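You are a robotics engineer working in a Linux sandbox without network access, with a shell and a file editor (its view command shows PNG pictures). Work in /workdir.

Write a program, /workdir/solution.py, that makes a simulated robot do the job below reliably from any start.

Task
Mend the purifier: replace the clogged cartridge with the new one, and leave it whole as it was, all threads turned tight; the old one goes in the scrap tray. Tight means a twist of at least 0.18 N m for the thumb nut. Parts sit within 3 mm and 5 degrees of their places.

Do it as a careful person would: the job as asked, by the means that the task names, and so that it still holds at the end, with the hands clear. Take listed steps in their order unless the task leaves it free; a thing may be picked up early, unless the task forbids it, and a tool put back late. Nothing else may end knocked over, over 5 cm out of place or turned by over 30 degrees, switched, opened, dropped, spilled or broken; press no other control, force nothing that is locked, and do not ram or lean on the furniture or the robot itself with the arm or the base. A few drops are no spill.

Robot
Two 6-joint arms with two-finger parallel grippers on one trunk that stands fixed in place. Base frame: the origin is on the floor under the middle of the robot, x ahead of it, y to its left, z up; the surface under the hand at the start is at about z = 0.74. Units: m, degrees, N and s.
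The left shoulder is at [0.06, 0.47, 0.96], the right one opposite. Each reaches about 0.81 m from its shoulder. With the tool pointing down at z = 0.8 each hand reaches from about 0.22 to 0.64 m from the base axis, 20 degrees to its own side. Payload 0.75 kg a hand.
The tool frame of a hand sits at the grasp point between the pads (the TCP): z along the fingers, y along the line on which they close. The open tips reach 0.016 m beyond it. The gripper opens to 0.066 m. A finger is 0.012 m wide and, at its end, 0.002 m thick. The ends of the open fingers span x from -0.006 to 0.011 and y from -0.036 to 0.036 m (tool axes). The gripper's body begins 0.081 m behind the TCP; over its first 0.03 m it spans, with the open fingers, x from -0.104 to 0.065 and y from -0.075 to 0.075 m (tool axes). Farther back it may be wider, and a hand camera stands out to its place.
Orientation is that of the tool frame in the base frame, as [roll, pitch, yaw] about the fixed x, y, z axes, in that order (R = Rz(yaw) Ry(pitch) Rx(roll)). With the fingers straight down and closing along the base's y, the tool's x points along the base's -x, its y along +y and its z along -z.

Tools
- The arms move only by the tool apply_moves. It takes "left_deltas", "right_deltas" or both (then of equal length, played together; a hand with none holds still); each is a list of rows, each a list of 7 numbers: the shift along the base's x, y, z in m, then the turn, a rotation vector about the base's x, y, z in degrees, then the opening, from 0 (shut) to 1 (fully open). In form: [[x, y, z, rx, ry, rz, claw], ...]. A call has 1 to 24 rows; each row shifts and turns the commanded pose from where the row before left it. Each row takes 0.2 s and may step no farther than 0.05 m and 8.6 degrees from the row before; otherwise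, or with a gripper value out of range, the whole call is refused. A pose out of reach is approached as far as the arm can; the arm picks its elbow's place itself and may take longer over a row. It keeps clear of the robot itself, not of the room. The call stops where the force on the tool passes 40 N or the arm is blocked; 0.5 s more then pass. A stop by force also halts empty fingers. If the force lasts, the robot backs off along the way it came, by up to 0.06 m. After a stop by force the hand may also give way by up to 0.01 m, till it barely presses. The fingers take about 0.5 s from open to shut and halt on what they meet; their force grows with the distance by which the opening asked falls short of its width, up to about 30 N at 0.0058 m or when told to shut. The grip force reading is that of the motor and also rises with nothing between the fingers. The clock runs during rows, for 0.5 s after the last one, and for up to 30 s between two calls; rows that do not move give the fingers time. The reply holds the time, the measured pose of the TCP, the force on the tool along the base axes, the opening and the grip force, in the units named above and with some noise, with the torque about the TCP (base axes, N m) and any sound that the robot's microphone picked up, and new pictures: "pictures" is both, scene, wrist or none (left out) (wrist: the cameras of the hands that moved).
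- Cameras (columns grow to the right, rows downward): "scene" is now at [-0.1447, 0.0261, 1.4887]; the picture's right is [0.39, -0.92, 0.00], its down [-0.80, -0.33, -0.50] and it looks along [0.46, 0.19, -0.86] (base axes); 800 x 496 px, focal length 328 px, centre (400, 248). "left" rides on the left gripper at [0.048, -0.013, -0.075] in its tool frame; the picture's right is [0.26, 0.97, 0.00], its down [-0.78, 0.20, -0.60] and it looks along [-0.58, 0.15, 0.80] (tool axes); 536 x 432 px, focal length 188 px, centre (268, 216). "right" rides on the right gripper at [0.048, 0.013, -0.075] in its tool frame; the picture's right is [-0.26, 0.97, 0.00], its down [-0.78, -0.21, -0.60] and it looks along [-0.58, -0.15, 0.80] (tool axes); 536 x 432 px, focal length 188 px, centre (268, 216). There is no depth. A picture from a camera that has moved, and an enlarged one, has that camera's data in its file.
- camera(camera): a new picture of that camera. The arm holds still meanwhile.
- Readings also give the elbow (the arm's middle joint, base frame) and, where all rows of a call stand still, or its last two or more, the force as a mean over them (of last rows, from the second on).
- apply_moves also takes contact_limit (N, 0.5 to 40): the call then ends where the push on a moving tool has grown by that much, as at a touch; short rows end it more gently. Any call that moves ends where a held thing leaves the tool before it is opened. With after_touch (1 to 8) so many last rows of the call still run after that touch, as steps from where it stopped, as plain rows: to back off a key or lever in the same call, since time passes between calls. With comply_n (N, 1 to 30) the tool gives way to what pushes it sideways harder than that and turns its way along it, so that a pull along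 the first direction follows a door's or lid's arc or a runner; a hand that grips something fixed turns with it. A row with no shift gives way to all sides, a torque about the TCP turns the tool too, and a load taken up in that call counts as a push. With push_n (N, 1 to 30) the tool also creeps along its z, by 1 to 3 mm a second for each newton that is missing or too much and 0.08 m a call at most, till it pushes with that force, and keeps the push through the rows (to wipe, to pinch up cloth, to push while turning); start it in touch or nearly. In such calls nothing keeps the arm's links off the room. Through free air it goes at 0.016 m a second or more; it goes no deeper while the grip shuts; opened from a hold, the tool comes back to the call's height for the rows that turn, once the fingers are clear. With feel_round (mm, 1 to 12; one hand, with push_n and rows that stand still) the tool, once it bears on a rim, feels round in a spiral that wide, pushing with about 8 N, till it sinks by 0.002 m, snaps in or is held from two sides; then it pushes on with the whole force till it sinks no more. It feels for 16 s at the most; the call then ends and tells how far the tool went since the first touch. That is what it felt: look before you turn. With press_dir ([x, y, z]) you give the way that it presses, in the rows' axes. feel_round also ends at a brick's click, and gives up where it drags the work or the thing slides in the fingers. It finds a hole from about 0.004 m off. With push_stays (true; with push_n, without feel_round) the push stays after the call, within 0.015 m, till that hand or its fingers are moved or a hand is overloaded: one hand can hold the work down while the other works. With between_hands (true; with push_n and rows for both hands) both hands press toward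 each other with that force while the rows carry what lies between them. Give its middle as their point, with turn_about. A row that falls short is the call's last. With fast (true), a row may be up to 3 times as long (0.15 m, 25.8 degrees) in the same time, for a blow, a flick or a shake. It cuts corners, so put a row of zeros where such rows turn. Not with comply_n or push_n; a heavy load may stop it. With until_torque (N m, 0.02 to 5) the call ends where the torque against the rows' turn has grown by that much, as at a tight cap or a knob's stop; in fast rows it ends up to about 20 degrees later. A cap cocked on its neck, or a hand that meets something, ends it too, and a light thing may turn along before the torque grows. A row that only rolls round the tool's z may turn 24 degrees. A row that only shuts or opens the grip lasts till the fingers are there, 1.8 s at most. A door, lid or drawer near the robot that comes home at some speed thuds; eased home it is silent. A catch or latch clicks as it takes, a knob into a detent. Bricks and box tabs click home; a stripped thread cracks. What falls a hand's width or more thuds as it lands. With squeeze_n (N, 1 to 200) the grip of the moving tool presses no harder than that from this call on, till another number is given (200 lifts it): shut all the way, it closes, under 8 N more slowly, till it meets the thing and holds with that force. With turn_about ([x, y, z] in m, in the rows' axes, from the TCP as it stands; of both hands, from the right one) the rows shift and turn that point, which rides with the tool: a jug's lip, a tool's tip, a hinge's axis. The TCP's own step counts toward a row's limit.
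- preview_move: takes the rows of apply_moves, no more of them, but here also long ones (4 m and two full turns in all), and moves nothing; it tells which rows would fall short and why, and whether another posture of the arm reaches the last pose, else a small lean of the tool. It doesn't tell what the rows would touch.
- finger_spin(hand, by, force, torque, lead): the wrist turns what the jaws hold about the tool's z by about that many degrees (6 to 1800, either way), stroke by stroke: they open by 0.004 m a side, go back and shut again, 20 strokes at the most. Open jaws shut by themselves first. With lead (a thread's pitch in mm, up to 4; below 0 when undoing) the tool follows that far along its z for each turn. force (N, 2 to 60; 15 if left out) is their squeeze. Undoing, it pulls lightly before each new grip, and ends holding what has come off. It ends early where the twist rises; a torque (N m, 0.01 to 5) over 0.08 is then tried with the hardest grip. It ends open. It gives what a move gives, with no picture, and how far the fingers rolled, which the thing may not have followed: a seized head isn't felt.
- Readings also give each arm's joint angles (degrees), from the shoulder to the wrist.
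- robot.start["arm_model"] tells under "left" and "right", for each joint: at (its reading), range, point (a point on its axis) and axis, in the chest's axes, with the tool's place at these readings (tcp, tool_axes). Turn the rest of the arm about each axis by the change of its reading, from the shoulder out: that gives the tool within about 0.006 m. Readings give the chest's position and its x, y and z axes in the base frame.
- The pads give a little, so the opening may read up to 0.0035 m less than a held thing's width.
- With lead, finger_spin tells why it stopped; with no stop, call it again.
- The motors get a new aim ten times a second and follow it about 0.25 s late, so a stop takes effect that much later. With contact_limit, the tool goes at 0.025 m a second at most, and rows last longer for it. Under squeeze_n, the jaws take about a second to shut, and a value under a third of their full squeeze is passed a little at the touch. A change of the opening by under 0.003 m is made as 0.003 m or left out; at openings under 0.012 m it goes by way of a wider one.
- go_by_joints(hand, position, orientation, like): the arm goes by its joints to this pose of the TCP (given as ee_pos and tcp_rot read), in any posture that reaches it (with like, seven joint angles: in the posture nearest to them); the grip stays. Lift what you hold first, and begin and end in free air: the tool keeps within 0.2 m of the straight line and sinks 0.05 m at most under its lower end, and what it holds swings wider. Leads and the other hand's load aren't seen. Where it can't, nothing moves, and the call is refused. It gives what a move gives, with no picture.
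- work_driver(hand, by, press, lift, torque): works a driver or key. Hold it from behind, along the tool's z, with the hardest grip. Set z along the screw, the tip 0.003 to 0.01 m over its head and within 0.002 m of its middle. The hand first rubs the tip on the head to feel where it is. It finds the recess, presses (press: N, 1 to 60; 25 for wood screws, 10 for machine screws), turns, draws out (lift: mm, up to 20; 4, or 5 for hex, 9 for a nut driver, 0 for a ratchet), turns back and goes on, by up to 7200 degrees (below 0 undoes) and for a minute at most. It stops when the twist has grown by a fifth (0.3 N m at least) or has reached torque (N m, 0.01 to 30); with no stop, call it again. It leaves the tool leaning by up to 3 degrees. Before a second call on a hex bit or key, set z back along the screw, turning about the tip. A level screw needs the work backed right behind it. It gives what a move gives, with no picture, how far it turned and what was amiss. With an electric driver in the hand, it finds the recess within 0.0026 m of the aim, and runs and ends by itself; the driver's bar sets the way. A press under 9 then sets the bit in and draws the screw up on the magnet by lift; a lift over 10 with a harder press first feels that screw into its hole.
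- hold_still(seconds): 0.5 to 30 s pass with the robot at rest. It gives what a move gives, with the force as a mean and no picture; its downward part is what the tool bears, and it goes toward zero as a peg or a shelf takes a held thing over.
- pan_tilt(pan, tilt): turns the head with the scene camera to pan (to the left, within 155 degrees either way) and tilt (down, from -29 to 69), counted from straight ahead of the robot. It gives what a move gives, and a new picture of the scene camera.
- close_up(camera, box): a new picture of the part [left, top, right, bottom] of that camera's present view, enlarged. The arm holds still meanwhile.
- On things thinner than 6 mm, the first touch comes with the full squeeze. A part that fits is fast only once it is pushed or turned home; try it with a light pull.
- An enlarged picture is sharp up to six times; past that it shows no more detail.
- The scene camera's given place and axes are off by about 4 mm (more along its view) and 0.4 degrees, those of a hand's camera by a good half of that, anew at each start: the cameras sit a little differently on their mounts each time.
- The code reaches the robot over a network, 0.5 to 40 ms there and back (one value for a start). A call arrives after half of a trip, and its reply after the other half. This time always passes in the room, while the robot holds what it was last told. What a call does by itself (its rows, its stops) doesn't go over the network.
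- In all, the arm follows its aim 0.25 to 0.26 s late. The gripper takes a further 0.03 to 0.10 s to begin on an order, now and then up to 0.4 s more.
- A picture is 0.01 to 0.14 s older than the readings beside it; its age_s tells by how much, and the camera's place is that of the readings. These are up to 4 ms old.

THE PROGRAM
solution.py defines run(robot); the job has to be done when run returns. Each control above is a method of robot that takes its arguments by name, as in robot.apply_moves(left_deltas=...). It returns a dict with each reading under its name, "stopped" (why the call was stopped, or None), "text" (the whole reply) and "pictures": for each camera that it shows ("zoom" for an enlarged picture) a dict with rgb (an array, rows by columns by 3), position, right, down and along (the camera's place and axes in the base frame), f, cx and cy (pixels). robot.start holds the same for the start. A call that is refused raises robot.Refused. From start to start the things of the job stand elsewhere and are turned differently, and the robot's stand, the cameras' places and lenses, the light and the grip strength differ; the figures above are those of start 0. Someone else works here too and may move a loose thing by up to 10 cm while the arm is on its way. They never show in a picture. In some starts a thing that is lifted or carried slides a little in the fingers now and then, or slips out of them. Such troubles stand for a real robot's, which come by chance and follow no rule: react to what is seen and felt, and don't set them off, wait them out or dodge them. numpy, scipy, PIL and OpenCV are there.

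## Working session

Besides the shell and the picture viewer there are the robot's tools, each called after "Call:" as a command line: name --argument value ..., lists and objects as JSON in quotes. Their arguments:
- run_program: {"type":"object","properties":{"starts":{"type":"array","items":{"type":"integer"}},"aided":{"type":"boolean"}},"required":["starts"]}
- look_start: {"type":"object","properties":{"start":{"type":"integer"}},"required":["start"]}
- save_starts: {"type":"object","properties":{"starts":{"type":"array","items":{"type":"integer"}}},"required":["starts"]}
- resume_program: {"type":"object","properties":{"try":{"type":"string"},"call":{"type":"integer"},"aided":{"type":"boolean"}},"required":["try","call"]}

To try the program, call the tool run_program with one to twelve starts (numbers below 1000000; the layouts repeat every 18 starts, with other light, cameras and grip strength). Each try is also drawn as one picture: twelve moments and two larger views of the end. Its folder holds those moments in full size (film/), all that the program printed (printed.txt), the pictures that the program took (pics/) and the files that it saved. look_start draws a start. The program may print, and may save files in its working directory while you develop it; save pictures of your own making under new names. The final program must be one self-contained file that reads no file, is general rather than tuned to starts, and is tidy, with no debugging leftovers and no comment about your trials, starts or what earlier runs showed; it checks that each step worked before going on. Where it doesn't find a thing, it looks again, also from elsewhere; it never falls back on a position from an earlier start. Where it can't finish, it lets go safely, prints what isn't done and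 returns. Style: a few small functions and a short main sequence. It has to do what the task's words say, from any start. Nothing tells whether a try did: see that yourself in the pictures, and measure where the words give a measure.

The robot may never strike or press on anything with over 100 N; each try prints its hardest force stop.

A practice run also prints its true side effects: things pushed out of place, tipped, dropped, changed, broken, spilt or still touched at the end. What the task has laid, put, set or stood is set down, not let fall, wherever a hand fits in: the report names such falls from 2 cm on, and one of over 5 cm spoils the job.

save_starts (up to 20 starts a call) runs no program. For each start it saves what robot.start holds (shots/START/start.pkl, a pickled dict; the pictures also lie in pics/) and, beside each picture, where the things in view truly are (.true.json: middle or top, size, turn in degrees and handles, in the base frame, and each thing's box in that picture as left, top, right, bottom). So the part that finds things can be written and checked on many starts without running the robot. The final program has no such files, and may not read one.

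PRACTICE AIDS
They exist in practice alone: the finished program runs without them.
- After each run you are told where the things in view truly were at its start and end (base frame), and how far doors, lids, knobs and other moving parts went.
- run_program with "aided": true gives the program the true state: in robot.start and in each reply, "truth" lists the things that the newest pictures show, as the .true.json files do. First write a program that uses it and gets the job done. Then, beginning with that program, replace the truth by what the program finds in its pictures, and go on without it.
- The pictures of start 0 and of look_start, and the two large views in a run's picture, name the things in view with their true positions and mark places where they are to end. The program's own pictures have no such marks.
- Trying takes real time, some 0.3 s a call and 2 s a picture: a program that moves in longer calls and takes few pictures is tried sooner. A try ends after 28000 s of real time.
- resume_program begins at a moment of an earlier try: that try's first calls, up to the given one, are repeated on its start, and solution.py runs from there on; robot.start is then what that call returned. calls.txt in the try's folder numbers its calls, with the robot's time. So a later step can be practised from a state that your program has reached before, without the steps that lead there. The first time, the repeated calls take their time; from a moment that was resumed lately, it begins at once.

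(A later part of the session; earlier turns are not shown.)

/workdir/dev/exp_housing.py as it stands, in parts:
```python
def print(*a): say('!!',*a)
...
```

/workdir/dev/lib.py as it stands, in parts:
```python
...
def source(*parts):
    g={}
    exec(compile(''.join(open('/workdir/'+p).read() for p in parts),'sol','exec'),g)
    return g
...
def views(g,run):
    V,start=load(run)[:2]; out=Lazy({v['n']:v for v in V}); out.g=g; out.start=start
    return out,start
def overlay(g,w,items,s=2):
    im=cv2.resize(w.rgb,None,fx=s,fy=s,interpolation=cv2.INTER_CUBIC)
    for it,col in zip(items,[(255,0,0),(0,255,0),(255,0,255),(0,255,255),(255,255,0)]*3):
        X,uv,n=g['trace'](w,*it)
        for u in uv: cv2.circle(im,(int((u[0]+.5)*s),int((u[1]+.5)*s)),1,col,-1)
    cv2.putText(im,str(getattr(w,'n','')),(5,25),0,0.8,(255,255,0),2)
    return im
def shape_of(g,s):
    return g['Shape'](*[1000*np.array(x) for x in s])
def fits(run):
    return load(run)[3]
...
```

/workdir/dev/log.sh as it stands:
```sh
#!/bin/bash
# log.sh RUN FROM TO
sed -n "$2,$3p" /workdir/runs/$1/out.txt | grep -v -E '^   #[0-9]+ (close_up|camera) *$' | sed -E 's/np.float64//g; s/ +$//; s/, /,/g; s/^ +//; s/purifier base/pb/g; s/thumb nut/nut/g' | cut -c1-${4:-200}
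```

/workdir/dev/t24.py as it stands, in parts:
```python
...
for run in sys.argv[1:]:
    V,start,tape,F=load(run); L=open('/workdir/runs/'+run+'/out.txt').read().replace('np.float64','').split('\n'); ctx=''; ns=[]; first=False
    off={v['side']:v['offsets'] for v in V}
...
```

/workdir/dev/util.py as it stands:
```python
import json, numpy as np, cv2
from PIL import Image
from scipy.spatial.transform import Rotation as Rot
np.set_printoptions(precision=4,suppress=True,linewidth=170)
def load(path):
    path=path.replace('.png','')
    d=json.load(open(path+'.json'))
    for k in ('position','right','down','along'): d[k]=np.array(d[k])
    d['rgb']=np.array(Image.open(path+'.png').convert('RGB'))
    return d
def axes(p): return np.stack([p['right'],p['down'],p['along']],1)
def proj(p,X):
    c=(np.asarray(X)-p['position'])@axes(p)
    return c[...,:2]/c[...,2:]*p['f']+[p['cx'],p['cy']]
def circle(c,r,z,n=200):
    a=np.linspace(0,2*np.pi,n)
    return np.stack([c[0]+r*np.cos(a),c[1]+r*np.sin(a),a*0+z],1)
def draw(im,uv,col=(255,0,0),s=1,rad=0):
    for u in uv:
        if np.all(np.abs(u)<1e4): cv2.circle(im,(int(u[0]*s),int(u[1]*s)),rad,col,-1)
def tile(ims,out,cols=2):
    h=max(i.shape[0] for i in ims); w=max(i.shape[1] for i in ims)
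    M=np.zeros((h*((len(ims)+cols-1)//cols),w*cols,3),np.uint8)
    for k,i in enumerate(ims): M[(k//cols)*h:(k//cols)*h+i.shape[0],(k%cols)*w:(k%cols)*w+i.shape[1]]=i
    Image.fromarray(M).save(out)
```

Call:
run_program --starts '[111,124,148,152,155,162,168,171,172,189,200,204]' --aided true

```text
start 111: the program ran to its end; ended at 336 s after 264 calls; force stops 0; side effects: none; picture: runs/028_start111/film.png
truly, at the start (base frame, m): purifier base middle [0.336, 0.028, 0.811], turned -55.0 degrees; centring ring middle [0.331, 0.035, 0.834], turned -55.0 degrees; carbon block middle [0.331, 0.035, 0.849], turned -55.0 degrees; clear housing middle [0.331, 0.035, 0.812], turned -55.0 degrees; housing lid middle [0.331, 0.035, 0.864], turned -55.0 degrees; new cartridge middle [0.32, 0.219, 0.78], turned 138.0 degrees; thumb nut middle [0.331, 0.035, 0.879], turned -55.0 degrees; clogged cartridge middle [0.331, 0.035, 0.8], turned -55.0 degrees; filter scrap top [0.347, -0.356, 0.744], turned -66.0 degrees; leaflet middle [0.573, -0.287, 0.873], turned -97.0 degrees; scrap tray middle [0.347, -0.356, 0.755], turned -66.0 degrees; parts board middle [0.36, 0.2, 0.752], turned -73.0 degrees
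truly, at the end (base frame, m): purifier base middle [0.336, 0.028, 0.811], turned -55.0 degrees; centring ring middle [0.331, 0.035, 0.766], turned -55.0 degrees; centring ring middle [0.331, 0.035, 0.834], turned -55.0 degrees; carbon block middle [0.331, 0.035, 0.849], turned -55.0 degrees; clear housing middle [0.331, 0.035, 0.812], turned -55.0 degrees; housing lid middle [0.257, 0.149, 0.748], turned -114.0 degrees; new cartridge middle [0.32, 0.219, 0.78], turned 138.0 degrees; thumb nut middle [0.476, 0.188, 0.747], turned -139.0 degrees; clogged cartridge middle [0.331, 0.035, 0.8], turned -55.0 degrees; filter scrap top [0.347, -0.356, 0.744], turned -66.0 degrees; scrap tray middle [0.347, -0.356, 0.755], turned -66.0 degrees; parts board middle [0.36, 0.2, 0.752], turned -73.0 degrees; leaflet middle [0.573, -0.287, 0.873], turned -97.0 degrees
0 the housing with its lid does not stand where it was put
RESULT [('clear h', [0.331, 0.035, 0.812], 0), ('housing', [0.257, 0.149, 0.748], 0)] hand [261.6, 148.1, 889.9]

start 124: the program ran to its end; ended at 651 s after 482 calls; force stops 0; side effects: none; picture: runs/028_start124/film.png
truly, at the start (base frame, m): purifier base middle [0.355, 0.131, 0.811], turned -43.0 degrees; centring ring middle [0.349, 0.136, 0.766], turned -43.0 degrees; centring ring middle [0.349, 0.136, 0.834], turned -43.0 degrees; carbon block middle [0.349, 0.136, 0.849], turned -43.0 degrees; clear housing middle [0.349, 0.136, 0.812], turned -43.0 degrees; housing lid middle [0.349, 0.136, 0.864], turned -43.0 degrees; new cartridge middle [0.393, 0.423, 0.76], turned 4.0 degrees; thumb nut middle [0.349, 0.136, 0.879], turned -43.0 degrees; clogged cartridge middle [0.349, 0.136, 0.8], turned -43.0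 degrees; filter scrap top [0.347, -0.172, 0.744], turned -62.0 degrees; scrap tray middle [0.347, -0.172, 0.755], turned -62.0 degrees; parts board middle [0.417, 0.319, 0.752], turned -90.0 degrees; leaflet middle [0.623, -0.151, 0.873], turned -89.0 degrees
truly, at the end (base frame, m): purifier base middle [0.355, 0.131, 0.811], turned -43.0 degrees; centring ring middle [0.349, 0.136, 0.766], turned -43.0 degrees; centring ring middle [0.349, 0.136, 0.834], turned -43.0 degrees; carbon block middle [0.349, 0.136, 0.849], turned -43.0 degrees; clear housing middle [0.488, 0.207, 0.79], turned -87.0 degrees; housing lid middle [0.488, 0.207, 0.842], turned -87.0 degrees; new cartridge middle [0.393, 0.423, 0.76], turned 4.0 degrees; thumb nut middle [0.323, 0.0, 0.747], turned 179.0 degrees; clogged cartridge middle [0.349, 0.136, 0.8], turned -43.0 degrees; filter scrap top [0.347, -0.172, 0.744], turned -62.0 degrees; parts board middle [0.417, 0.319, 0.752], turned -90.0 degrees; scrap tray middle [0.347, -0.172, 0.755], turned -62.0 degrees
no slip

start 148: the program ran to its end; ended at 636 s after 482 calls; force stops 0; side effects: none; picture: runs/028_start148/film.png
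truly, at the start (base frame, m): purifier base middle [0.479, 0.078, 0.811], turned -138.0 degrees; centring ring middle [0.485, 0.083, 0.766], turned -138.0 degrees; centring ring middle [0.485, 0.083, 0.834], turned -138.0 degrees; carbon block middle [0.485, 0.083, 0.849], turned -138.0 degrees; clear housing middle [0.485, 0.083, 0.812], turned -138.0 degrees; housing lid middle [0.485, 0.083, 0.864], turned -138.0 degrees; new cartridge middle [0.512, 0.219, 0.759], turned 82.0 degrees; thumb nut middle [0.485, 0.083, 0.879], turned -138.0 degrees; clogged cartridge middle [0.485, 0.083, 0.8], turned -138.0 degrees; filter scrap top [0.375, -0.314, 0.744], turned -70.0 degrees; parts board middle [0.408, 0.25, 0.752], turned -90.0 degrees; scrap tray middle [0.375, -0.314, 0.755], turned -70.0 degrees; leaflet middle [0.625, -0.253, 0.873], turned -82.0 degrees
truly, at the end (base frame, m): purifier base middle [0.479, 0.078, 0.811], turned -138.0 degrees; centring ring middle [0.485, 0.083, 0.766], turned -138.0 degrees; centring ring middle [0.485, 0.083, 0.834], turned -138.0 degrees; carbon block middle [0.485, 0.083, 0.849], turned -138.0 degrees; clear housing middle [0.32, 0.133, 0.79], turned -150.0 degrees; housing lid middle [0.32, 0.133, 0.842], turned -151.0 degrees; new cartridge middle [0.512, 0.219, 0.759], turned 82.0 degrees; thumb nut middle [0.259, 0.263, 0.747], turned 100.0 degrees; clogged cartridge middle [0.485, 0.083, 0.8], turned -138.0 degrees; filter scrap top [0.375, -0.314, 0.744], turned -70.0 degrees; scrap tray middle [0.375, -0.314, 0.755], turned -70.0 degrees; parts board middle [0.408, 0.25, 0.752], turned -90.0 degrees; leaflet middle [0.625, -0.253, 0.873], turned -82.0 degrees
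no slip

start 152: the program ran to its end; ended at 658 s after 487 calls; force stops 0; side effects: none; picture: runs/028_start152/film.png
truly, at the start (base frame, m): purifier base middle [0.424, 0.094, 0.811], turned -24.0 degrees; centring ring middle [0.417, 0.097, 0.766], turned -24.0 degrees; centring ring middle [0.417, 0.097, 0.834], turned -24.0 degrees; carbon block middle [0.417, 0.097, 0.849], turned -24.0 degrees; clear housing middle [0.417, 0.097, 0.812], turned -24.0 degrees; housing lid middle [0.417, 0.097, 0.864], turned -24.0 degrees; new cartridge middle [0.403, 0.359, 0.759], turned 173.0 degrees; thumb nut middle [0.417, 0.097, 0.879], turned -24.0 degrees; clogged cartridge middle [0.417, 0.097, 0.8], turned -24.0 degrees; filter scrap top [0.339, -0.302, 0.744], turned -83.0 degrees; parts board middle [0.373, 0.253, 0.752], turned -90.0 degrees; leaflet middle [0.545, -0.222, 0.873], turned -88.0 degrees; scrap tray middle [0.339, -0.302, 0.755], turned -83.0 degrees
truly, at the end (base frame, m): purifier base middle [0.424, 0.093, 0.811], turned -24.0 degrees; centring ring middle [0.417, 0.096, 0.766], turned -24.0 degrees; centring ring middle [0.417, 0.096, 0.834], turned -24.0 degrees; carbon block middle [0.417, 0.096, 0.849], turned -24.0 degrees; clear housing middle [0.287, 0.093, 0.79], turned -116.0 degrees; housing lid middle [0.288, 0.087, 0.846], turned -115.0 degrees; new cartridge middle [0.403, 0.359, 0.759], turned 173.0 degrees; thumb nut middle [0.486, 0.25, 0.747], turned -127.0 degrees; clogged cartridge middle [0.417, 0.096, 0.8], turned -24.0 degrees; filter scrap top [0.339, -0.302, 0.744], turned -83.0 degrees; scrap tray middle [0.339, -0.302, 0.755], turned -83.0 degrees; parts board middle [0.373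, 0.253, 0.752], turned -90.0 degrees; leaflet middle [0.545, -0.222, 0.873], turned -88.0 degrees
6 the housing with its lid is not where it was
RESULT [('clear h', [0.287, 0.093, 0.79], 0), ('housing', [0.288, 0.087, 0.846], 17)] hand [301.2, 87.7, 883.6]

start 155: the program ran to its end; ended at 620 s after 470 calls; force stops 0; side effects: none; picture: runs/028_start155/film.png
truly, at the start (base frame, m): purifier base middle [0.354, 0.022, 0.811], turned -75.0 degrees; centring ring middle [0.352, 0.029, 0.766], turned -75.0 degrees; centring ring middle [0.352, 0.029, 0.834], turned -75.0 degrees; carbon block middle [0.352, 0.029, 0.849], turned -75.0 degrees; clear housing middle [0.352, 0.029, 0.812], turned -75.0 degrees; housing lid middle [0.352, 0.029, 0.864], turned -75.0 degrees; new cartridge middle [0.4, 0.278, 0.78], turned -64.0 degrees; thumb nut middle [0.352, 0.029, 0.879], turned -75.0 degrees; clogged cartridge middle [0.352, 0.029, 0.8], turned -75.0 degrees; filter scrap top [0.341, -0.286, 0.744], turned -102.0 degrees; leaflet middle [0.552, -0.209, 0.873], turned -91.0 degrees; scrap tray middle [0.341, -0.286, 0.755], turned -102.0 degrees; parts board middle [0.372, 0.251, 0.752], turned -98.0 degrees
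truly, at the end (base frame, m): purifier base middle [0.354, 0.022, 0.811], turned -76.0 degrees; centring ring middle [0.352, 0.029, 0.766], turned -76.0 degrees; centring ring middle [0.352, 0.029, 0.834], turned -76.0 degrees; carbon block middle [0.352, 0.029, 0.849], turned -76.0 degrees; clear housing middle [0.269, 0.148, 0.79], turned -107.0 degrees; housing lid middle [0.269, 0.147, 0.842], turned -106.0 degrees; new cartridge middle [0.4, 0.278, 0.78], turned -64.0 degrees; thumb nut middle [0.49, 0.323, 0.747], turned -154.0 degrees; clogged cartridge middle [0.352, 0.029, 0.8], turned -76.0 degrees; filter scrap top [0.341, -0.286, 0.744], turned -102.0 degrees; scrap tray middle [0.341, -0.286, 0.755], turned -102.0 degrees; parts board middle [0.372, 0.251, 0.752], turned -98.0 degrees; leaflet middle [0.552, -0.209, 0.873], turned -91.0 degrees
no slip

start 162: the program ran to its end; ended at 654 s after 519 calls; force stops 0; side effects: none; picture: runs/028_start162/film.png
truly, at the start (base frame, m): purifier base middle [0.506, 0.182, 0.811], turned -75.0 degrees; centring ring middle [0.504, 0.189, 0.766], turned -75.0 degrees; centring ring middle [0.504, 0.189, 0.834], turned -75.0 degrees; carbon block middle [0.504, 0.189, 0.849], turned -75.0 degrees; clear housing middle [0.504, 0.189, 0.812], turned -75.0 degrees; housing lid middle [0.504, 0.189, 0.864], turned -75.0 degrees; new cartridge middle [0.442, 0.328, 0.78], turned 44.0 degrees; thumb nut middle [0.504, 0.189, 0.879], turned -75.0 degrees; clogged cartridge middle [0.504, 0.189, 0.8], turned -75.0 degrees; filter scrap top [0.411, -0.176, 0.744], turned -96.0 degrees; scrap tray middle [0.411, -0.176, 0.755], turned -96.0 degrees; parts board middle [0.41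, 0.337, 0.752], turned -91.0 degrees; leaflet middle [0.608, -0.157, 0.873], turned -90.0 degrees
truly, at the end (base frame, m): purifier base middle [0.506, 0.182, 0.811], turned -75.0 degrees; centring ring middle [0.504, 0.189, 0.766], turned -75.0 degrees; centring ring middle [0.504, 0.189, 0.834], turned -75.0 degrees; carbon block middle [0.504, 0.189, 0.849], turned -75.0 degrees; clear housing middle [0.315, 0.187, 0.79], turned -106.0 degrees; housing lid middle [0.315, 0.187, 0.842], turned -105.0 degrees; new cartridge middle [0.442, 0.328, 0.78], turned 44.0 degrees; thumb nut middle [0.428, 0.425, 0.747], turned 173.0 degrees; clogged cartridge middle [0.504, 0.189, 0.8], turned -75.0 degrees; filter scrap top [0.411, -0.176, 0.744], turned -96.0 degrees; parts board middle [0.41, 0.337, 0.752], turned -91.0 degrees; scrap tray middle [0.411, -0.176, 0.755], turned -96.0 degrees
no slip

start 168: the program ran to its end; ended at 637 s after 478 calls; force stops 0; side effects: none; picture: runs/028_start168/film.png
truly, at the start (base frame, m): purifier base middle [0.413, -0.058, 0.811], turned -92.0 degrees; centring ring middle [0.413, -0.051, 0.766], turned -92.0 degrees; centring ring middle [0.413, -0.051, 0.834], turned -92.0 degrees; carbon block middle [0.413, -0.051, 0.849], turned -92.0 degrees; clear housing middle [0.413, -0.051, 0.812], turned -92.0 degrees; housing lid middle [0.413, -0.051, 0.864], turned -92.0 degrees; new cartridge middle [0.498, 0.174, 0.759], turned -50.0 degrees; thumb nut middle [0.413, -0.051, 0.879], turned -92.0 degrees; clogged cartridge middle [0.413, -0.051, 0.8], turned -92.0 degrees; filter scrap top [0.375, -0.411, 0.744], turned -85.0 degrees; leaflet middle [0.61, -0.274, 0.873], turned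 -93.0 degrees; scrap tray middle [0.375, -0.411, 0.755], turned -85.0 degrees; parts board middle [0.419, 0.102, 0.752], turned -56.0 degrees
truly, at the end (base frame, m): purifier base middle [0.413, -0.058, 0.811], turned -92.0 degrees; centring ring middle [0.413, -0.051, 0.766], turned -92.0 degrees; centring ring middle [0.413, -0.051, 0.834], turned -92.0 degrees; carbon block middle [0.413, -0.051, 0.849], turned -92.0 degrees; clear housing middle [0.305, -0.103, 0.79], turned -46.0 degrees; housing lid middle [0.306, -0.103, 0.842], turned -46.0 degrees; new cartridge middle [0.498, 0.174, 0.759], turned -50.0 degrees; thumb nut middle [0.308, -0.551, 0.747], turned 88.0 degrees; clogged cartridge middle [0.413, -0.051, 0.8], turned -92.0 degrees; filter scrap top [0.375, -0.411, 0.744], turned -85.0 degrees; scrap tray middle [0.375, -0.411, 0.755], turned -85.0 degrees; leaflet middle [0.61, -0.274, 0.873], turned -93.0 degrees; parts board middle [0.419, 0.102, 0.752], turned -56.0 degrees
no slip

start 171: the program ran to its end; ended at 637 s after 445 calls; force stops 0; side effects: none; picture: runs/028_start171/film.png
truly, at the start (base frame, m): purifier base middle [0.426, -0.132, 0.811], turned -139.0 degrees; centring ring middle [0.432, -0.127, 0.766], turned -139.0 degrees; centring ring middle [0.432, -0.127, 0.834], turned -139.0 degrees; carbon block middle [0.432, -0.127, 0.849], turned -139.0 degrees; clear housing middle [0.432, -0.127, 0.812], turned -139.0 degrees; housing lid middle [0.432, -0.127, 0.864], turned -139.0 degrees; new cartridge middle [0.428, 0.143, 0.78], turned -37.0 degrees; thumb nut middle [0.432, -0.127, 0.879], turned -139.0 degrees; clogged cartridge middle [0.432, -0.127, 0.8], turned -139.0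 degrees; filter scrap top [0.443, -0.374, 0.744], turned -98.0 degrees; parts board middle [0.477, 0.137, 0.752], turned -110.0 degrees; scrap tray middle [0.443, -0.374, 0.755], turned -98.0 degrees; leaflet middle [0.659, -0.265, 0.873], turned -94.0 degrees
truly, at the end (base frame, m): purifier base middle [0.426, -0.132, 0.811], turned -139.0 degrees; centring ring middle [0.432, -0.127, 0.766], turned -139.0 degrees; centring ring middle [0.432, -0.127, 0.834], turned -139.0 degrees; carbon block middle [0.432, -0.127, 0.849], turned -139.0 degrees; clear housing middle [0.312, -0.279, 0.79], turned 160.0 degrees; housing lid middle [0.313, -0.279, 0.842], turned 160.0 degrees; new cartridge middle [0.428, 0.143, 0.78], turned -37.0 degrees; thumb nut middle [0.315, -0.545, 0.747], turned 57.0 degrees; clogged cartridge middle [0.432, -0.127, 0.8], turned -139.0 degrees; filter scrap top [0.443, -0.374, 0.744], turned -98.0 degrees; scrap tray middle [0.443, -0.374, 0.755], turned -98.0 degrees; parts board middle [0.477, 0.137, 0.752], turned -110.0 degrees
no slip

start 172: the program ran to its end; ended at 539 s after 485 calls; force stops 0; side effects: none; picture: runs/028_start172/film.png
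truly, at the start (base frame, m): purifier base middle [0.474, 0.122, 0.811], turned -113.0 degrees; centring ring middle [0.477, 0.129, 0.766], turned -113.0 degrees; centring ring middle [0.477, 0.129, 0.834], turned -113.0 degrees; carbon block middle [0.477, 0.129, 0.849], turned -113.0 degrees; clear housing middle [0.477, 0.129, 0.812], turned -113.0 degrees; housing lid middle [0.477, 0.129, 0.864], turned -113.0 degrees; new cartridge middle [0.386, 0.313, 0.78], turned -8.0 degrees; thumb nut middle [0.477, 0.129, 0.879], turned -113.0 degrees; clogged cartridge middle [0.477, 0.129, 0.8], turned -113.0 degrees; filter scrap top [0.328, -0.25, 0.744], turned -75.0 degrees; parts board middle [0.364, 0.284, 0.752], turned -89.0 degrees; leaflet middle [0.561, -0.196, 0.873], turned -93.0 degrees; scrap tray middle [0.328, -0.25, 0.755], turned -75.0 degrees
truly, at the end (base frame, m): purifier base middle [0.474, 0.122, 0.811], turned -113.0 degrees; centring ring middle [0.476, 0.129, 0.766], turned -113.0 degrees; carbon block middle [0.476, 0.129, 0.849], turned -113.0 degrees; clear housing middle [0.476, 0.128, 0.812], turned -113.0 degrees; housing lid middle [0.477, 0.128, 0.864], turned -113.0 degrees; new cartridge middle [0.386, 0.313, 0.78], turned -8.0 degrees; clogged cartridge middle [0.476, 0.129, 0.8], turned -113.0 degrees; filter scrap top [0.328, -0.25, 0.744], turned -75.0 degrees; scrap tray middle [0.328, -0.25, 0.755], turned -75.0 degrees; parts board middle [0.364, 0.284, 0.752], turned -89.0 degrees; leaflet middle [0.561, -0.196, 0.873], turned -93.0 degrees

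start 189: the program ran to its end; ended at 305 s after 236 calls; force stops 0; side effects: none; picture: runs/028_start189/film.png
truly, at the start (base frame, m): purifier base middle [0.426, -0.132, 0.811], turned -139.0 degrees; centring ring middle [0.432, -0.127, 0.766], turned -139.0 degrees; centring ring middle [0.432, -0.127, 0.834], turned -139.0 degrees; carbon block middle [0.432, -0.127, 0.849], turned -139.0 degrees; clear housing middle [0.432, -0.127, 0.812], turned -139.0 degrees; housing lid middle [0.432, -0.127, 0.864], turned -139.0 degrees; new cartridge middle [0.428, 0.143, 0.78], turned -37.0 degrees; thumb nut middle [0.432, -0.127, 0.879], turned -139.0 degrees; clogged cartridge middle [0.432, -0.127, 0.8], turned -139.0 degrees; filter scrap top [0.443, -0.374, 0.744], turned -98.0 degrees; parts board middle [0.477, 0.137, 0.752], turned -110.0 degrees; scrap tray middle [0.443, -0.374, 0.755], turned -98.0 degrees; leaflet middle [0.659, -0.264, 0.873], turned -94.0 degrees
truly, at the end (base frame, m): purifier base middle [0.426, -0.132, 0.811], turned -139.0 degrees; centring ring middle [0.432, -0.127, 0.766], turned -139.0 degrees; centring ring middle [0.432, -0.127, 0.834], turned -139.0 degrees; carbon block middle [0.432, -0.127, 0.849], turned -139.0 degrees; clear housing middle [0.431, -0.127, 0.812], turned -135.0 degrees; housing lid middle [0.432, -0.127, 0.864], turned -135.0 degrees; new cartridge middle [0.428, 0.143, 0.78], turned -37.0 degrees; thumb nut middle [0.317, -0.548, 0.747], turned 57.0 degrees; clogged cartridge middle [0.432, -0.127, 0.8], turned -139.0 degrees; filter scrap top [0.443, -0.374, 0.744], turned -98.0 degrees; scrap tray middle [0.443, -0.374, 0.755], turned -98.0 degrees; parts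 board middle [0.477, 0.137, 0.752], turned -110.0 degrees
-1 the housing with its lid slipped out of the fingers
RESULT [('clear h', [0.431, -0.127, 0.812], 0), ('housing', [0.432, -0.127, 0.864], 0)] hand [436.7, -127.0, 919.0]

start 200: the program ran to its end; ended at 440 s after 347 calls; force stops 0; side effects: none; picture: runs/028_start200/film.png
truly, at the start (base frame, m): purifier base middle [0.378, -0.032, 0.811], turned -63.0 degrees; centring ring middle [0.375, -0.025, 0.834], turned -63.0 degrees; carbon block middle [0.375, -0.025, 0.849], turned -63.0 degrees; clear housing middle [0.375, -0.025, 0.812], turned -63.0 degrees; housing lid middle [0.375, -0.025, 0.864], turned -63.0 degrees; new cartridge middle [0.476, 0.297, 0.78], turned 63.0 degrees; thumb nut middle [0.375, -0.025, 0.879], turned -63.0 degrees; clogged cartridge middle [0.375, -0.025, 0.8], turned -63.0 degrees; filter scrap top [0.415, -0.267, 0.744], turned -92.0 degrees; parts board middle [0.501, 0.253, 0.752], turned -122.0 degrees; scrap tray middle [0.415, -0.267, 0.755], turned -92.0 degrees
truly, at the end (base frame, m): purifier base middle [0.378, -0.032, 0.811], turned -63.0 degrees; centring ring middle [0.375, -0.025, 0.766], turned -63.0 degrees; centring ring middle [0.375, -0.025, 0.834], turned -63.0 degrees; carbon block middle [0.375, -0.025, 0.849], turned -63.0 degrees; clear housing middle [0.318, -0.147, 0.79], turned -28.0 degrees; housing lid middle [0.319, -0.147, 0.842], turned -28.0 degrees; new cartridge middle [0.476, 0.297, 0.78], turned 63.0 degrees; thumb nut middle [0.315, -0.548, 0.747], turned 117.0 degrees; clogged cartridge middle [0.375, -0.025, 0.8], turned -63.0 degrees; filter scrap top [0.415, -0.267, 0.744], turned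 -92.0 degrees; scrap tray middle [0.415, -0.267, 0.755], turned -92.0 degrees; parts board middle [0.501, 0.253, 0.752], turned -122.0 degrees
2 the housing with its lid does not stand where it was put
RESULT [('clear h', [0.318, -0.147, 0.79], 0), ('housing', [0.319, -0.147, 0.842], 0)] hand [322.3, -146.7, 903.9]

start 204: the program ran to its end; ended at 656 s after 467 calls; force stops 0; side effects: none; picture: runs/028_start204/film.png
truly, at the start (base frame, m): purifier base middle [0.413, -0.058, 0.811], turned -92.0 degrees; centring ring middle [0.413, -0.051, 0.766], turned -92.0 degrees; centring ring middle [0.413, -0.051, 0.834], turned -92.0 degrees; carbon block middle [0.413, -0.051, 0.849], turned -92.0 degrees; clear housing middle [0.413, -0.051, 0.812], turned -92.0 degrees; housing lid middle [0.413, -0.051, 0.864], turned -92.0 degrees; new cartridge middle [0.498, 0.174, 0.759], turned -50.0 degrees; thumb nut middle [0.413, -0.051, 0.879], turned -92.0 degrees; clogged cartridge middle [0.413, -0.051, 0.8], turned -92.0 degrees; filter scrap top [0.375, -0.411, 0.744], turned -85.0 degrees; parts board middle [0.419, 0.102, 0.752], turned -56.0 degrees; scrap tray middle [0.375, -0.411, 0.755], turned -85.0 degrees; leaflet middle [0.61, -0.274, 0.873], turned -93.0 degrees
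truly, at the end (base frame, m): purifier base middle [0.413, -0.058, 0.811], turned -92.0 degrees; centring ring middle [0.413, -0.051, 0.766], turned -92.0 degrees; centring ring middle [0.413, -0.051, 0.834], turned -92.0 degrees; carbon block middle [0.413, -0.051, 0.849], turned -92.0 degrees; clear housing middle [0.304, -0.106, 0.79], turned -24.0 degrees; housing lid middle [0.305, -0.106, 0.842], turned -23.0 degrees; new cartridge middle [0.498, 0.174, 0.759], turned -50.0 degrees; thumb nut middle [0.308, -0.552, 0.747], turned 88.0 degrees; clogged cartridge middle [0.413, -0.051, 0.8], turned -92.0 degrees; filter scrap top [0.375, -0.411, 0.744], turned -85.0 degrees; scrap tray middle [0.375, -0.411, 0.755], turned -85.0 degrees; leaflet middle [0.61, -0.274, 0.873], turned -93.0 degrees; parts board middle [0.419, 0.102, 0.752], turned -56.0 degrees
no slip
```

```bash
cd /workdir; for r in 111 152 200 172; do echo "== $r"; grep -n -E "^(!!|< see_held)" runs/028_start$r/out.txt | cut -c1-170 | sed 's/np.float64//g' | tail -12; done; echo; grep -h "^< see_held ('housing" runs/028_*/out.txt | sed 's/np.float64//g' | awk -F"'q'" '{print $2}' | tr -d '\n'
```

```text
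== 111
257:< see_held ('thumb nut', [0.5, 0.4, 22.6], [9.7, -0.9, -1000.0], 'q', [(0.55), (0.55)])
310:< see_held ('housing with its lid', [1.5, 0.2, 118.4], [15.7, -0.6, -999.9], 'q', [(0.24), (0.57)])
== 152
287:< see_held ('thumb nut', [0.6, 0.5, 22.6], [13.7, 5.5, -999.9], 'q', [(0.57), (0.56)])
342:< see_held ('housing with its lid', [2.4, -0.3, 94.9], [-9.0, -2.9, -1000.0], 'q', [(0.78), (0.78)])
389:< see_held ('housing with its lid', [3.6, 0.1, 94.7], [-5.0, -1.2, -1000.0], 'q', [(0.77), (0.77)])
436:< see_held ('housing with its lid', [2.5, 0.0, 93.5], [5.6, 1.2, -1000.0], 'q', [(0.77), (0.77)])
483:< see_held ('housing with its lid', [3.0, -0.3, 98.1], [13.1, 4.2, -999.9], 'q', [(0.75), (0.75)])
531:< see_held ('housing with its lid', [3.7, 0.1, 93.2], [-6.6, -0.9, -1000.0], 'q', [(0.76), (0.76)])
576:< see_held ('housing with its lid', [3.3, 0.0, 93.3], [-1.0, 0.2, -1000.0], 'q', [(0.76), (0.76)])
622:< see_held ('housing with its lid', [4.8, -0.5, 99.4], [21.5, 16.4, -999.6], 'q', [(0.46), (0.52)])
== 200
300:< see_held ('thumb nut', [0.9, -0.6, 23.3], [4.6, -0.3, -1000.0], 'q', [(0.59), (0.58)])
356:< see_held ('housing with its lid', [11.4, -0.0, 93.6], [-103.2, 3.7, -994.7], 'q', [(0.75), (0.75)])
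403:< see_held ('housing with its lid', [12.1, -0.1, 93.7], [-110.3, 2.8, -993.9], 'q', [(0.77), (0.77)])
451:< see_held ('housing with its lid', [13.8, -0.3, 92.4], [-110.2, 3.1, -993.9], 'q', [(0.41), (0.45)])
== 172
260:!! Mishap: the thumb nut slipped out of the fingers
471:!! Mishap: the thumb nut is not where it was
686:!! Mishap: no hand fits in where the thumb nut lies
826:!! Mishap: no hand fits in where the thumb nut lies
918:!! Mishap: the thumb nut is not where it was
1109:!! Mishap: no hand fits in where the thumb nut lies
1307:!! Mishap: the thumb nut is not where it was
1308:!! Not done: nut; shuttle

, [(0.24), (0.57)]), [(0.75), (0.75)]), [(0.74), (0.74)]), [(0.76), (0.76)]), [(0.76), (0.76)]), [(0.77), (0.77)]), [(0.76), (0.76)]), [(0.72), (0.72)]), [(0.77), (0.77)]), [(0.84), (0.84)]), [(0.74), (0.81)]), [(0.84), (0.84)]), [(0.81), (0.81)]), [(0.82), (0.82)]), [(0.81), (0.81)]), [(0.83), (0.83)]), [(0.84), (0.84)]), [(0.78), (0.78)]), [(0.77), (0.77)]), [(0.77), (0.77)]), [(0.75), (0.75)]), [(0.76), (0.76)]), [(0.76), (0.76)]), [(0.46), (0.52)]), [(0.75), (0.75)]), [(0.74), (0.74)]), [(0.74), (0.74)]), [(0.74), (0.74)]), [(0.73), (0.73)]), [(0.74), (0.74)]), [(0.74), (0.74)]), [(0.75), (0.75)]), [(0.73), (0.73)]), [(0.77), (0.77)]), [(0.75), (0.75)]), [(0.76), (0.76)]), [(0.74), (0.74)]), [(0.74), (0.74)]), [(0.74), (0.74)]), [(0.71), (0.71)]), [(0.73), (0.73)]), [(0.76), (0.76)]), [(0.76), (0.76)]), [(0.74), (0.74)]), [(0.73), (0.73)]), [(0.73), (0.73)]), [(0.73), (0.73)]), [(0.74), (0.74)]), [(0.69), (0.69)]), [(0.71), (0.71)]), [(0.7), (0.69)]), [(0.68), (0.68)]), [(0.65), (0.65)]), [(0.71), (0.7)]), [(0.69), (0.69)]), [(0.72), (0.72)]), [(0.75), (0.75)]), [(0.77), (0.77)]), [(0.41), (0.45)]), [(0.83), (0.83)]), [(0.85), (0.85)]), [(0.84), (0.84)]),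 [(0.5), (0.53)]), [(0.84), (0.84)]), [(0.8), (0.8)]), [(0.81), (0.81)]), [(0.82), (0.81)])
```

```bash
cd /workdir; dev/log.sh 028_start152 605 665 150; echo =====; dev/log.sh 028_start200 445 470 150; echo =====; dev/log.sh 028_start172 250 275 190
```

```text
< take ([2.7,-0.3,93.9],[-0.8,3.7,-1000.0])
#423 t=587.8 l p=[300.0,88.8,121.3] F=[0.2,-1.1,-3.2] Mz=0.0 j4=92.3 j7=-0.9 w=0.0562
#424 t=589.1 l p=[301.1,88.8,131.1] F=[0.5,-1.1,-4.0] Mz=-0.01 j4=91.4 j7=-1.1 w=0.0562
#425 t=591.0 l p=[300.5,87.8,258.7] F=[-0.8,-0.3,-4.1] Mz=0.0 j4=76.8 j7=-0.9 w=0.0562
#426 t=591.8 l p=[300.6,87.8,259.1] F=[0.2,-0.3,-1.3] Mz=-0.02 j4=76.7 j7=-0.9 w=0.0562 {'position': [0.29603381205224755,0.09815685353887238,1.005934
#427 t=595.7 l p=[433.3,97.8,258.8] F=[-4.9,5.5,-3.1] Mz=-0.01 j4=45.8 j7=73.8 w=0.0562
#428 t=596.5 l p=[433.1,98.1,260.6] F=[-5.2,5.5,-4.0] Mz=0.0 j4=45.4 j7=73.8 w=0.0562 {'position': [0.4255943900126082,0.1058918526297695,1.0072421299
#429 t=600.4 l p=[302.0,88.0,258.4] F=[3.3,-4.9,-1.9] Mz=0.01 j4=76.6 j7=-0.5 w=0.0562
#430 t=602.3 l p=[302.0,87.8,134.1] F=[-0.2,-0.5,1.5] Mz=0.04 j4=90.9 j7=-0.6 w=0.0562
#431 t=604.2 l p=[302.1,86.3,258.1] F=[1.2,-0.8,-3.1] Mz=-0.02 j4=76.2 j7=-1.0 w=0.0562
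#432 t=604.9 l p=[302.3,86.4,259.0] F=[0.7,-0.1,-0.5] Mz=-0.05 j4=76.1 j7=-1.0 w=0.0562 {'position': [0.2975362799217505,0.09665153679845265,1.0053715
#433 t=608.9 l p=[433.4,97.4,259.5] F=[-2.0,1.5,-1.7] Mz=0.0 j4=45.1 j7=73.9 w=0.0562
> set_down  left
#434 t=609.6 l p=[433.4,97.3,259.5] F=[-4.5,4.1,-3.5] Mz=0.02 j4=45.0 j7=73.9 w=0.0562 {'position': [0.4256757156678262,0.10551126890457291,1.00794234
#435 t=613.5 l p=[301.6,89.2,258.5] F=[3.5,-5.5,1.2] Mz=0.01 j4=77.0 j7=-0.7 w=0.0533    [('heard','thud')]
#436 t=615.5 l p=[303.0,87.1,134.4] F=[0.8,-0.3,1.5] Mz=0.01 j4=90.7 j7=-0.3 w=0.0533
< see_held ('housing with its lid',[4.8,-0.5,99.4],[21.5,16.4,-999.6],'q',[(0.46),(0.52)])
#438 t=619.2 l p=[304.1,82.2,117.3] F=[-2.9,4.4,13.0] Mz=-0.01 j4=90.0 j7=0.0 w=0.0533     cpu=2.2
#439 t=620.2 l p=[303.1,83.2,116.9] F=[-2.5,5.0,10.8] Mz=-0.02 j4=89.7 j7=0.0 w=0.0533
#440 t=621.1 l p=[303.2,83.1,116.9] F=[-1.7,3.7,10.1] Mz=-0.04 j4=89.7 j7=0.0 w=0.0533
#441 t=622.0 l p=[303.2,83.2,116.9] F=[-0.3,2.6,11.8] Mz=0.01 j4=89.7 j7=0.0 w=0.0533
> lower left
< lower (17.7,[300.0,90.0,0.0],[4.8,-0.5,99.4])
#442 t=622.9 l p=[303.0,83.1,116.8] F=[-0.8,2.3,6.1] Mz=-0.01 j4=89.7 j7=0.0 w=0.0533
#443 t=623.8 l p=[302.9,83.0,116.9] F=[-1.0,0.3,1.4] Mz=0.0 j4=89.7 j7=0.0 w=0.0659 {'squeeze_n': 200}
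#444 t=625.6 l p=[303.2,82.2,161.3] F=[0.9,-0.6,-2.1] Mz=-0.03 j4=85.8 j7=-0.3 w=0.0659
fit@445 q=0.44 moved=[-0.2,2.2,-2.2] at=[300.2,91.5,15.5] axis=[-1.5,-1.3,1000.0]
> pick  left housing with its lid
#446 t=626.4 l p=[303.3,82.1,161.6] F=[0.8,0.4,-2.5] Mz=0.0 j4=85.8 j7=-0.3 w=0.0659 {'squeeze_n': 200}
#447 t=627.9 l p=[301.0,87.4,208.0] F=[0.4,-1.4,-3.0] Mz=-0.01 j4=84.1 j7=-0.7 w=0.0659
fit@448 q=0.50 moved=[-0.3,-0.4,0.6] at=[299.8,91.1,16.1] axis=[-1.2,-3.0,1000.0]
#449 t=629.6 l p=[301.2,87.7,143.5] F=[-0.7,-0.7,1.8] Mz=-0.03 j4=90.5 j7=-0.5 w=0.0659
fit@450 q=0.34 moved=[0.5,0.0,-2.1] at=[300.3,91.1,14.0] axis=[-0.9,-1.5,1000.0]
> back_off  left
#451 t=631.8 l p=[300.5,88.6,192.6] F=[0.2,-0.8,-2.3] Mz=0.03 j4=85.9 j7=-0.5 w=0.0659
#452 t=632.5 l p=[300.6,88.5,192.9] F=[0.2,-0.5,-0.9] Mz=0.0 j4=85.9 j7=-0.6 w=0.0659 {'position': [0.29637424092757825,0.09787249093746964,0.93983753
#453 t=634.5 l p=[289.5,106.8,310.7] F=[1.9,-2.1,-0.4] Mz=0.01 j4=73.9 j7=-0.7 w=0.0659
#457 t=635.2 l p=[289.8,106.3,310.9] F=[1.4,-2.0,0.2] Mz=0.0 j4=73.9 j7=-0.7 w=0.0659 {'position': [0.2849020907342216,0.11799809364482042,1.057556928
#458 t=638.4 l p=[309.7,99.6,320.4] F=[-3.4,4.0,-2.0] Mz=0.01 j4=66.2 j7=55.3 w=0.0659
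#462 t=639.1 l p=[309.7,99.6,320.3] F=[0.5,-0.3,-0.4] Mz=0.0 j4=66.2 j7=55.3 w=0.0659 {'position': [0.30432494963192636,0.1105718032371886,1.067535773
#463 t=641.1 l p=[359.8,219.9,323.1] F=[3.0,-3.0,1.5] Mz=0.0 j4=90.7 j7=43.8 w=0.0659
#467 t=641.8 l p=[359.9,220.0,323.1] F=[2.0,-2.7,0.7] Mz=-0.02 j4=90.7 j7=43.9 w=0.0659 {'position': [0.3533150990129536,0.22997985592606845,1.0690122
#468 t=643.8 l p=[329.5,339.8,324.6] F=[2.8,-1.4,0.1] Mz=-0.01 j4=102.7 j7=25.3 w=0.0659
#472 t=644.5 l p=[329.1,339.9,324.8] F=[2.6,-1.6,1.2] Mz=0.02 j4=102.7 j7=25.3 w=0.0659 {'position': [0.3205083797244819,0.34894670883449047,1.0693067
#473 t=647.6 l p=[276.5,110.4,200.3] F=[-1.5,3.6,-0.1] Mz=0.02 j4=93.8 j7=-0.9 w=0.0659
=====
#298 t=396.8 r p=[379.2,-25.4,259.2] F=[-4.2,-7.4,-3.4] Mz=0.01 j4=42.6 j7=44.9 w=0.0559
> set_down  right
#299 t=397.6 r p=[379.1,-24.9,260.4] F=[1.3,3.3,1.0] Mz=0.0 j4=42.3 j7=44.9 w=0.0559 {'position': [0.3784654970141989,-0.027783105010105308,1.00885421
#300 t=400.1 r p=[321.5,-146.0,258.8] F=[3.1,4.4,0.4] Mz=0.04 j4=92.5 j7=-0.8 w=0.0559
#301 t=402.0 r p=[323.4,-146.0,133.4] F=[1.5,-0.1,1.3] Mz=0.04 j4=105.8 j7=-1.3 w=0.0559
< see_held ('housing with its lid',[13.8,-0.3,92.4],[-110.2,3.1,-993.9],'q',[(0.41),(0.45)])
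#303 t=405.8 r p=[329.3,-139.1,123.1] F=[-1.6,-1.9,28.6] Mz=0.0 j4=106.8 j7=-0.8 w=0.0559     cpu=2.2
#304 t=406.7 r p=[323.3,-145.7,120.2] F=[4.1,4.5,20.6] Mz=-0.01 j4=107.2 j7=-0.6 w=0.0559
#305 t=407.6 r p=[322.9,-146.0,120.1] F=[1.4,1.8,20.7] Mz=0.04 j4=107.2 j7=-0.6 w=0.0559
#306 t=408.6 r p=[323.0,-146.0,120.1] F=[1.4,1.0,20.4] Mz=0.0 j4=107.2 j7=-0.5 w=0.0559
> lower right
< lower (26.7,[320.0,-150.0,0.0],[13.8,-0.3,92.4])
#307 t=409.5 r p=[322.8,-145.8,120.1] F=[0.5,2.3,5.1] Mz=0.04 j4=107.2 j7=-0.5 w=0.0559
#308 t=410.6 r p=[322.6,-145.8,120.4] F=[-1.4,-0.7,-0.2] Mz=0.02 j4=107.2 j7=-0.7 w=0.0659 {'squeeze_n': 200}
#309 t=412.7 r p=[322.3,-146.7,163.9] F=[0.1,0.9,-3.0] Mz=-0.02 j4=104.1 j7=-0.6 w=0.0659
fit@310 q=0.35 moved=[-0.1,0.7,-2.6] at=[321.3,-147.9,24.1] axis=[-0.0,-0.3,1000.0]
> back_off  right
#311 t=415.0 r p=[322.5,-147.4,213.6] F=[0.6,-0.3,-2.8] Mz=-0.01 j4=99.3 j7=-0.5 w=0.0659
#312 t=415.7 r p=[322.6,-147.8,214.1] F=[0.0,0.9,0.1] Mz=0.04 j4=99.2 j7=-0.5 w=0.0659 {'position': [0.32122197532863206,-0.14748212190291438,0.961665
#313 t=417.4 r p=[307.6,-164.3,314.7] F=[-1.5,-0.2,-2.0] Mz=-0.02 j4=83.3 j7=-0.9 w=0.0659
#317 t=418.2 r p=[307.9,-164.4,314.8] F=[1.5,1.8,0.8] Mz=0.0 j4=83.3 j7=-0.9 w=0.0659 {'position': [0.3039951614425072,-0.16510554486624118,1.06257343
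=====
#153 t=221.2 l p=[477.0,130.1,160.4] F=[4.5,-4.4,-0.7] Mz=0.0 j4=60.3 j7=157.3 w=0.027
#154 t=222.2 l p=[476.9,130.1,160.6] F=[2.6,-3.1,-1.5] Mz=-0.02 j4=60.3 j7=157.3 w=0.027
#155 t=223.2 l p=[477.0,130.3,160.6] F=[2.6,-2.5,-2.3] Mz=0.01 j4=60.3 j7=157.3 w=0.027
#156 t=224.1 l p=[476.7,130.6,161.5] F=[1.9,-2.3,-2.2] Mz=0.0 j4=60.3 j7=157.3 w=0.027
#157 t=225.1 l p=[476.6,130.2,163.1] F=[1.2,-0.2,-2.4] Mz=-0.01 j4=60.0 j7=157.3 w=0.027
#158 t=226.0 l p=[477.0,130.4,164.8] F=[0.1,-0.5,-4.2] Mz=0.0 j4=59.7 j7=157.3 w=0.027
#159 t=227.0 l p=[477.0,130.3,166.8] F=[2.8,-3.3,-2.5] Mz=0.01 j4=59.6 j7=157.3 w=0.027
< comes_away True
> set_down  left
#160 t=228.2 l p=[476.5,130.5,184.5] F=[1.0,-0.8,-1.2] Mz=-0.01 j4=57.4 j7=157.3 w=0.0  stopped in row 4 (left hand): the held thing left the tool; the commanded pose is now the measured one
!! Mishap: the nut slipped out of the fingers
> back_off  left
#161 t=229.2 l p=[476.5,130.4,183.5] F=[3.2,-2.8,1.1] Mz=0.03 j4=57.6 j7=157.3 w=0.0
#162 t=230.5 l p=[476.3,130.6,183.3] F=[-2.0,2.5,-0.6] Mz=0.01 j4=57.6 j7=157.3 w=0.0427 {'squeeze_n': 200}
#163 t=232.7 l p=[476.1,131.2,226.3] F=[-3.9,2.9,-1.8] Mz=-0.03 j4=49.7 j7=157.3 w=0.0427
> back_off  right
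> find  nut
#164 t=233.5 l p=[476.1,131.2,226.4] F=[0.2,0.1,0.3] Mz=-0.01 j4=49.7 j7=157.3 w=0.0427 {'position': [0.4762173732595055,0.13018115596199156,0.9772591985546024],'like': [39.4,38.7,0.0,49.7,-
#165 t=238.9 l p=[457.7,145.0,302.2] F=[-1.7,2.0,-1.0] Mz=0.01 j4=40.2 j7=8.0 w=0.0427
#166 t=240.3 l p=[456.6,145.9,308.6] F=[-6.7,4.9,-3.2] Mz=0.03 j4=38.9 j7=1.7 w=0.0427
fit@168 q=0.34 moved=[15.2,7.3,-4.0] at=[500.2,12.3,2.0] axis=[0.1,-0.1,1000.0]
```

```bash
cd /workdir/dev; cat > vh.py <<'E'
from lib import *
g=source('part1.py','part2.py','part3.py')
ims=[]
for run in ('028_start111','028_start152','028_start200'):
    V,start=views(g,run); F=fits(run)
    held=[f for f in F if f['args'][:2]==(0.006,0.004)][-1]
    later=[f for f in F if f['n']>held['n']][:2]
    for f in ([held]+later+later)[:3]:
        w=V[f['n']]
        print(run,f['n'],round(f['out'][0],2),[(t['name'],t['centre'],t['tilt']) for t in w.truth if 'housing' in t['name']])
        ims.append(overlay(g,w,[(shape_of(g,f['shape']),*f['out'][1:])],1.2))
tile(ims,'/tmp/a.png',3)
E
python vh.py
```

```text
028_start111 210 0.24 [('clear housing', [0.331, 0.035, 0.812], 0), ('housing lid', [0.256, 0.153, 0.855], 0)]
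028_start111 226 0.18 [('clear housing', [0.331, 0.035, 0.812], 0), ('housing lid', [0.257, 0.149, 0.748], 0)]
028_start111 226 0.18 [('clear housing', [0.331, 0.035, 0.812], 0), ('housing lid', [0.257, 0.149, 0.748], 0)]
028_start152 437 0.46 [('clear housing', [0.286, 0.093, 0.79], 0), ('housing lid', [0.288, 0.09, 0.873], 6)]
028_start152 445 0.44 [('clear housing', [0.287, 0.093, 0.79], 0), ('housing lid', [0.288, 0.087, 0.846], 17)]
028_start152 448 0.5 [('clear housing', [0.287, 0.093, 0.79], 0), ('housing lid', [0.288, 0.087, 0.846], 17)]
028_start200 302 0.41 [('clear housing', [0.318, -0.147, 0.79], 0), ('housing lid', [0.32, -0.147, 0.853], 1)]
028_start200 310 0.35 [('clear housing', [0.318, -0.147, 0.79], 0), ('housing lid', [0.319, -0.147, 0.842], 0)]
028_start200 310 0.35 [('clear housing', [0.318, -0.147, 0.79], 0), ('housing lid', [0.319, -0.147, 0.842], 0)]
```

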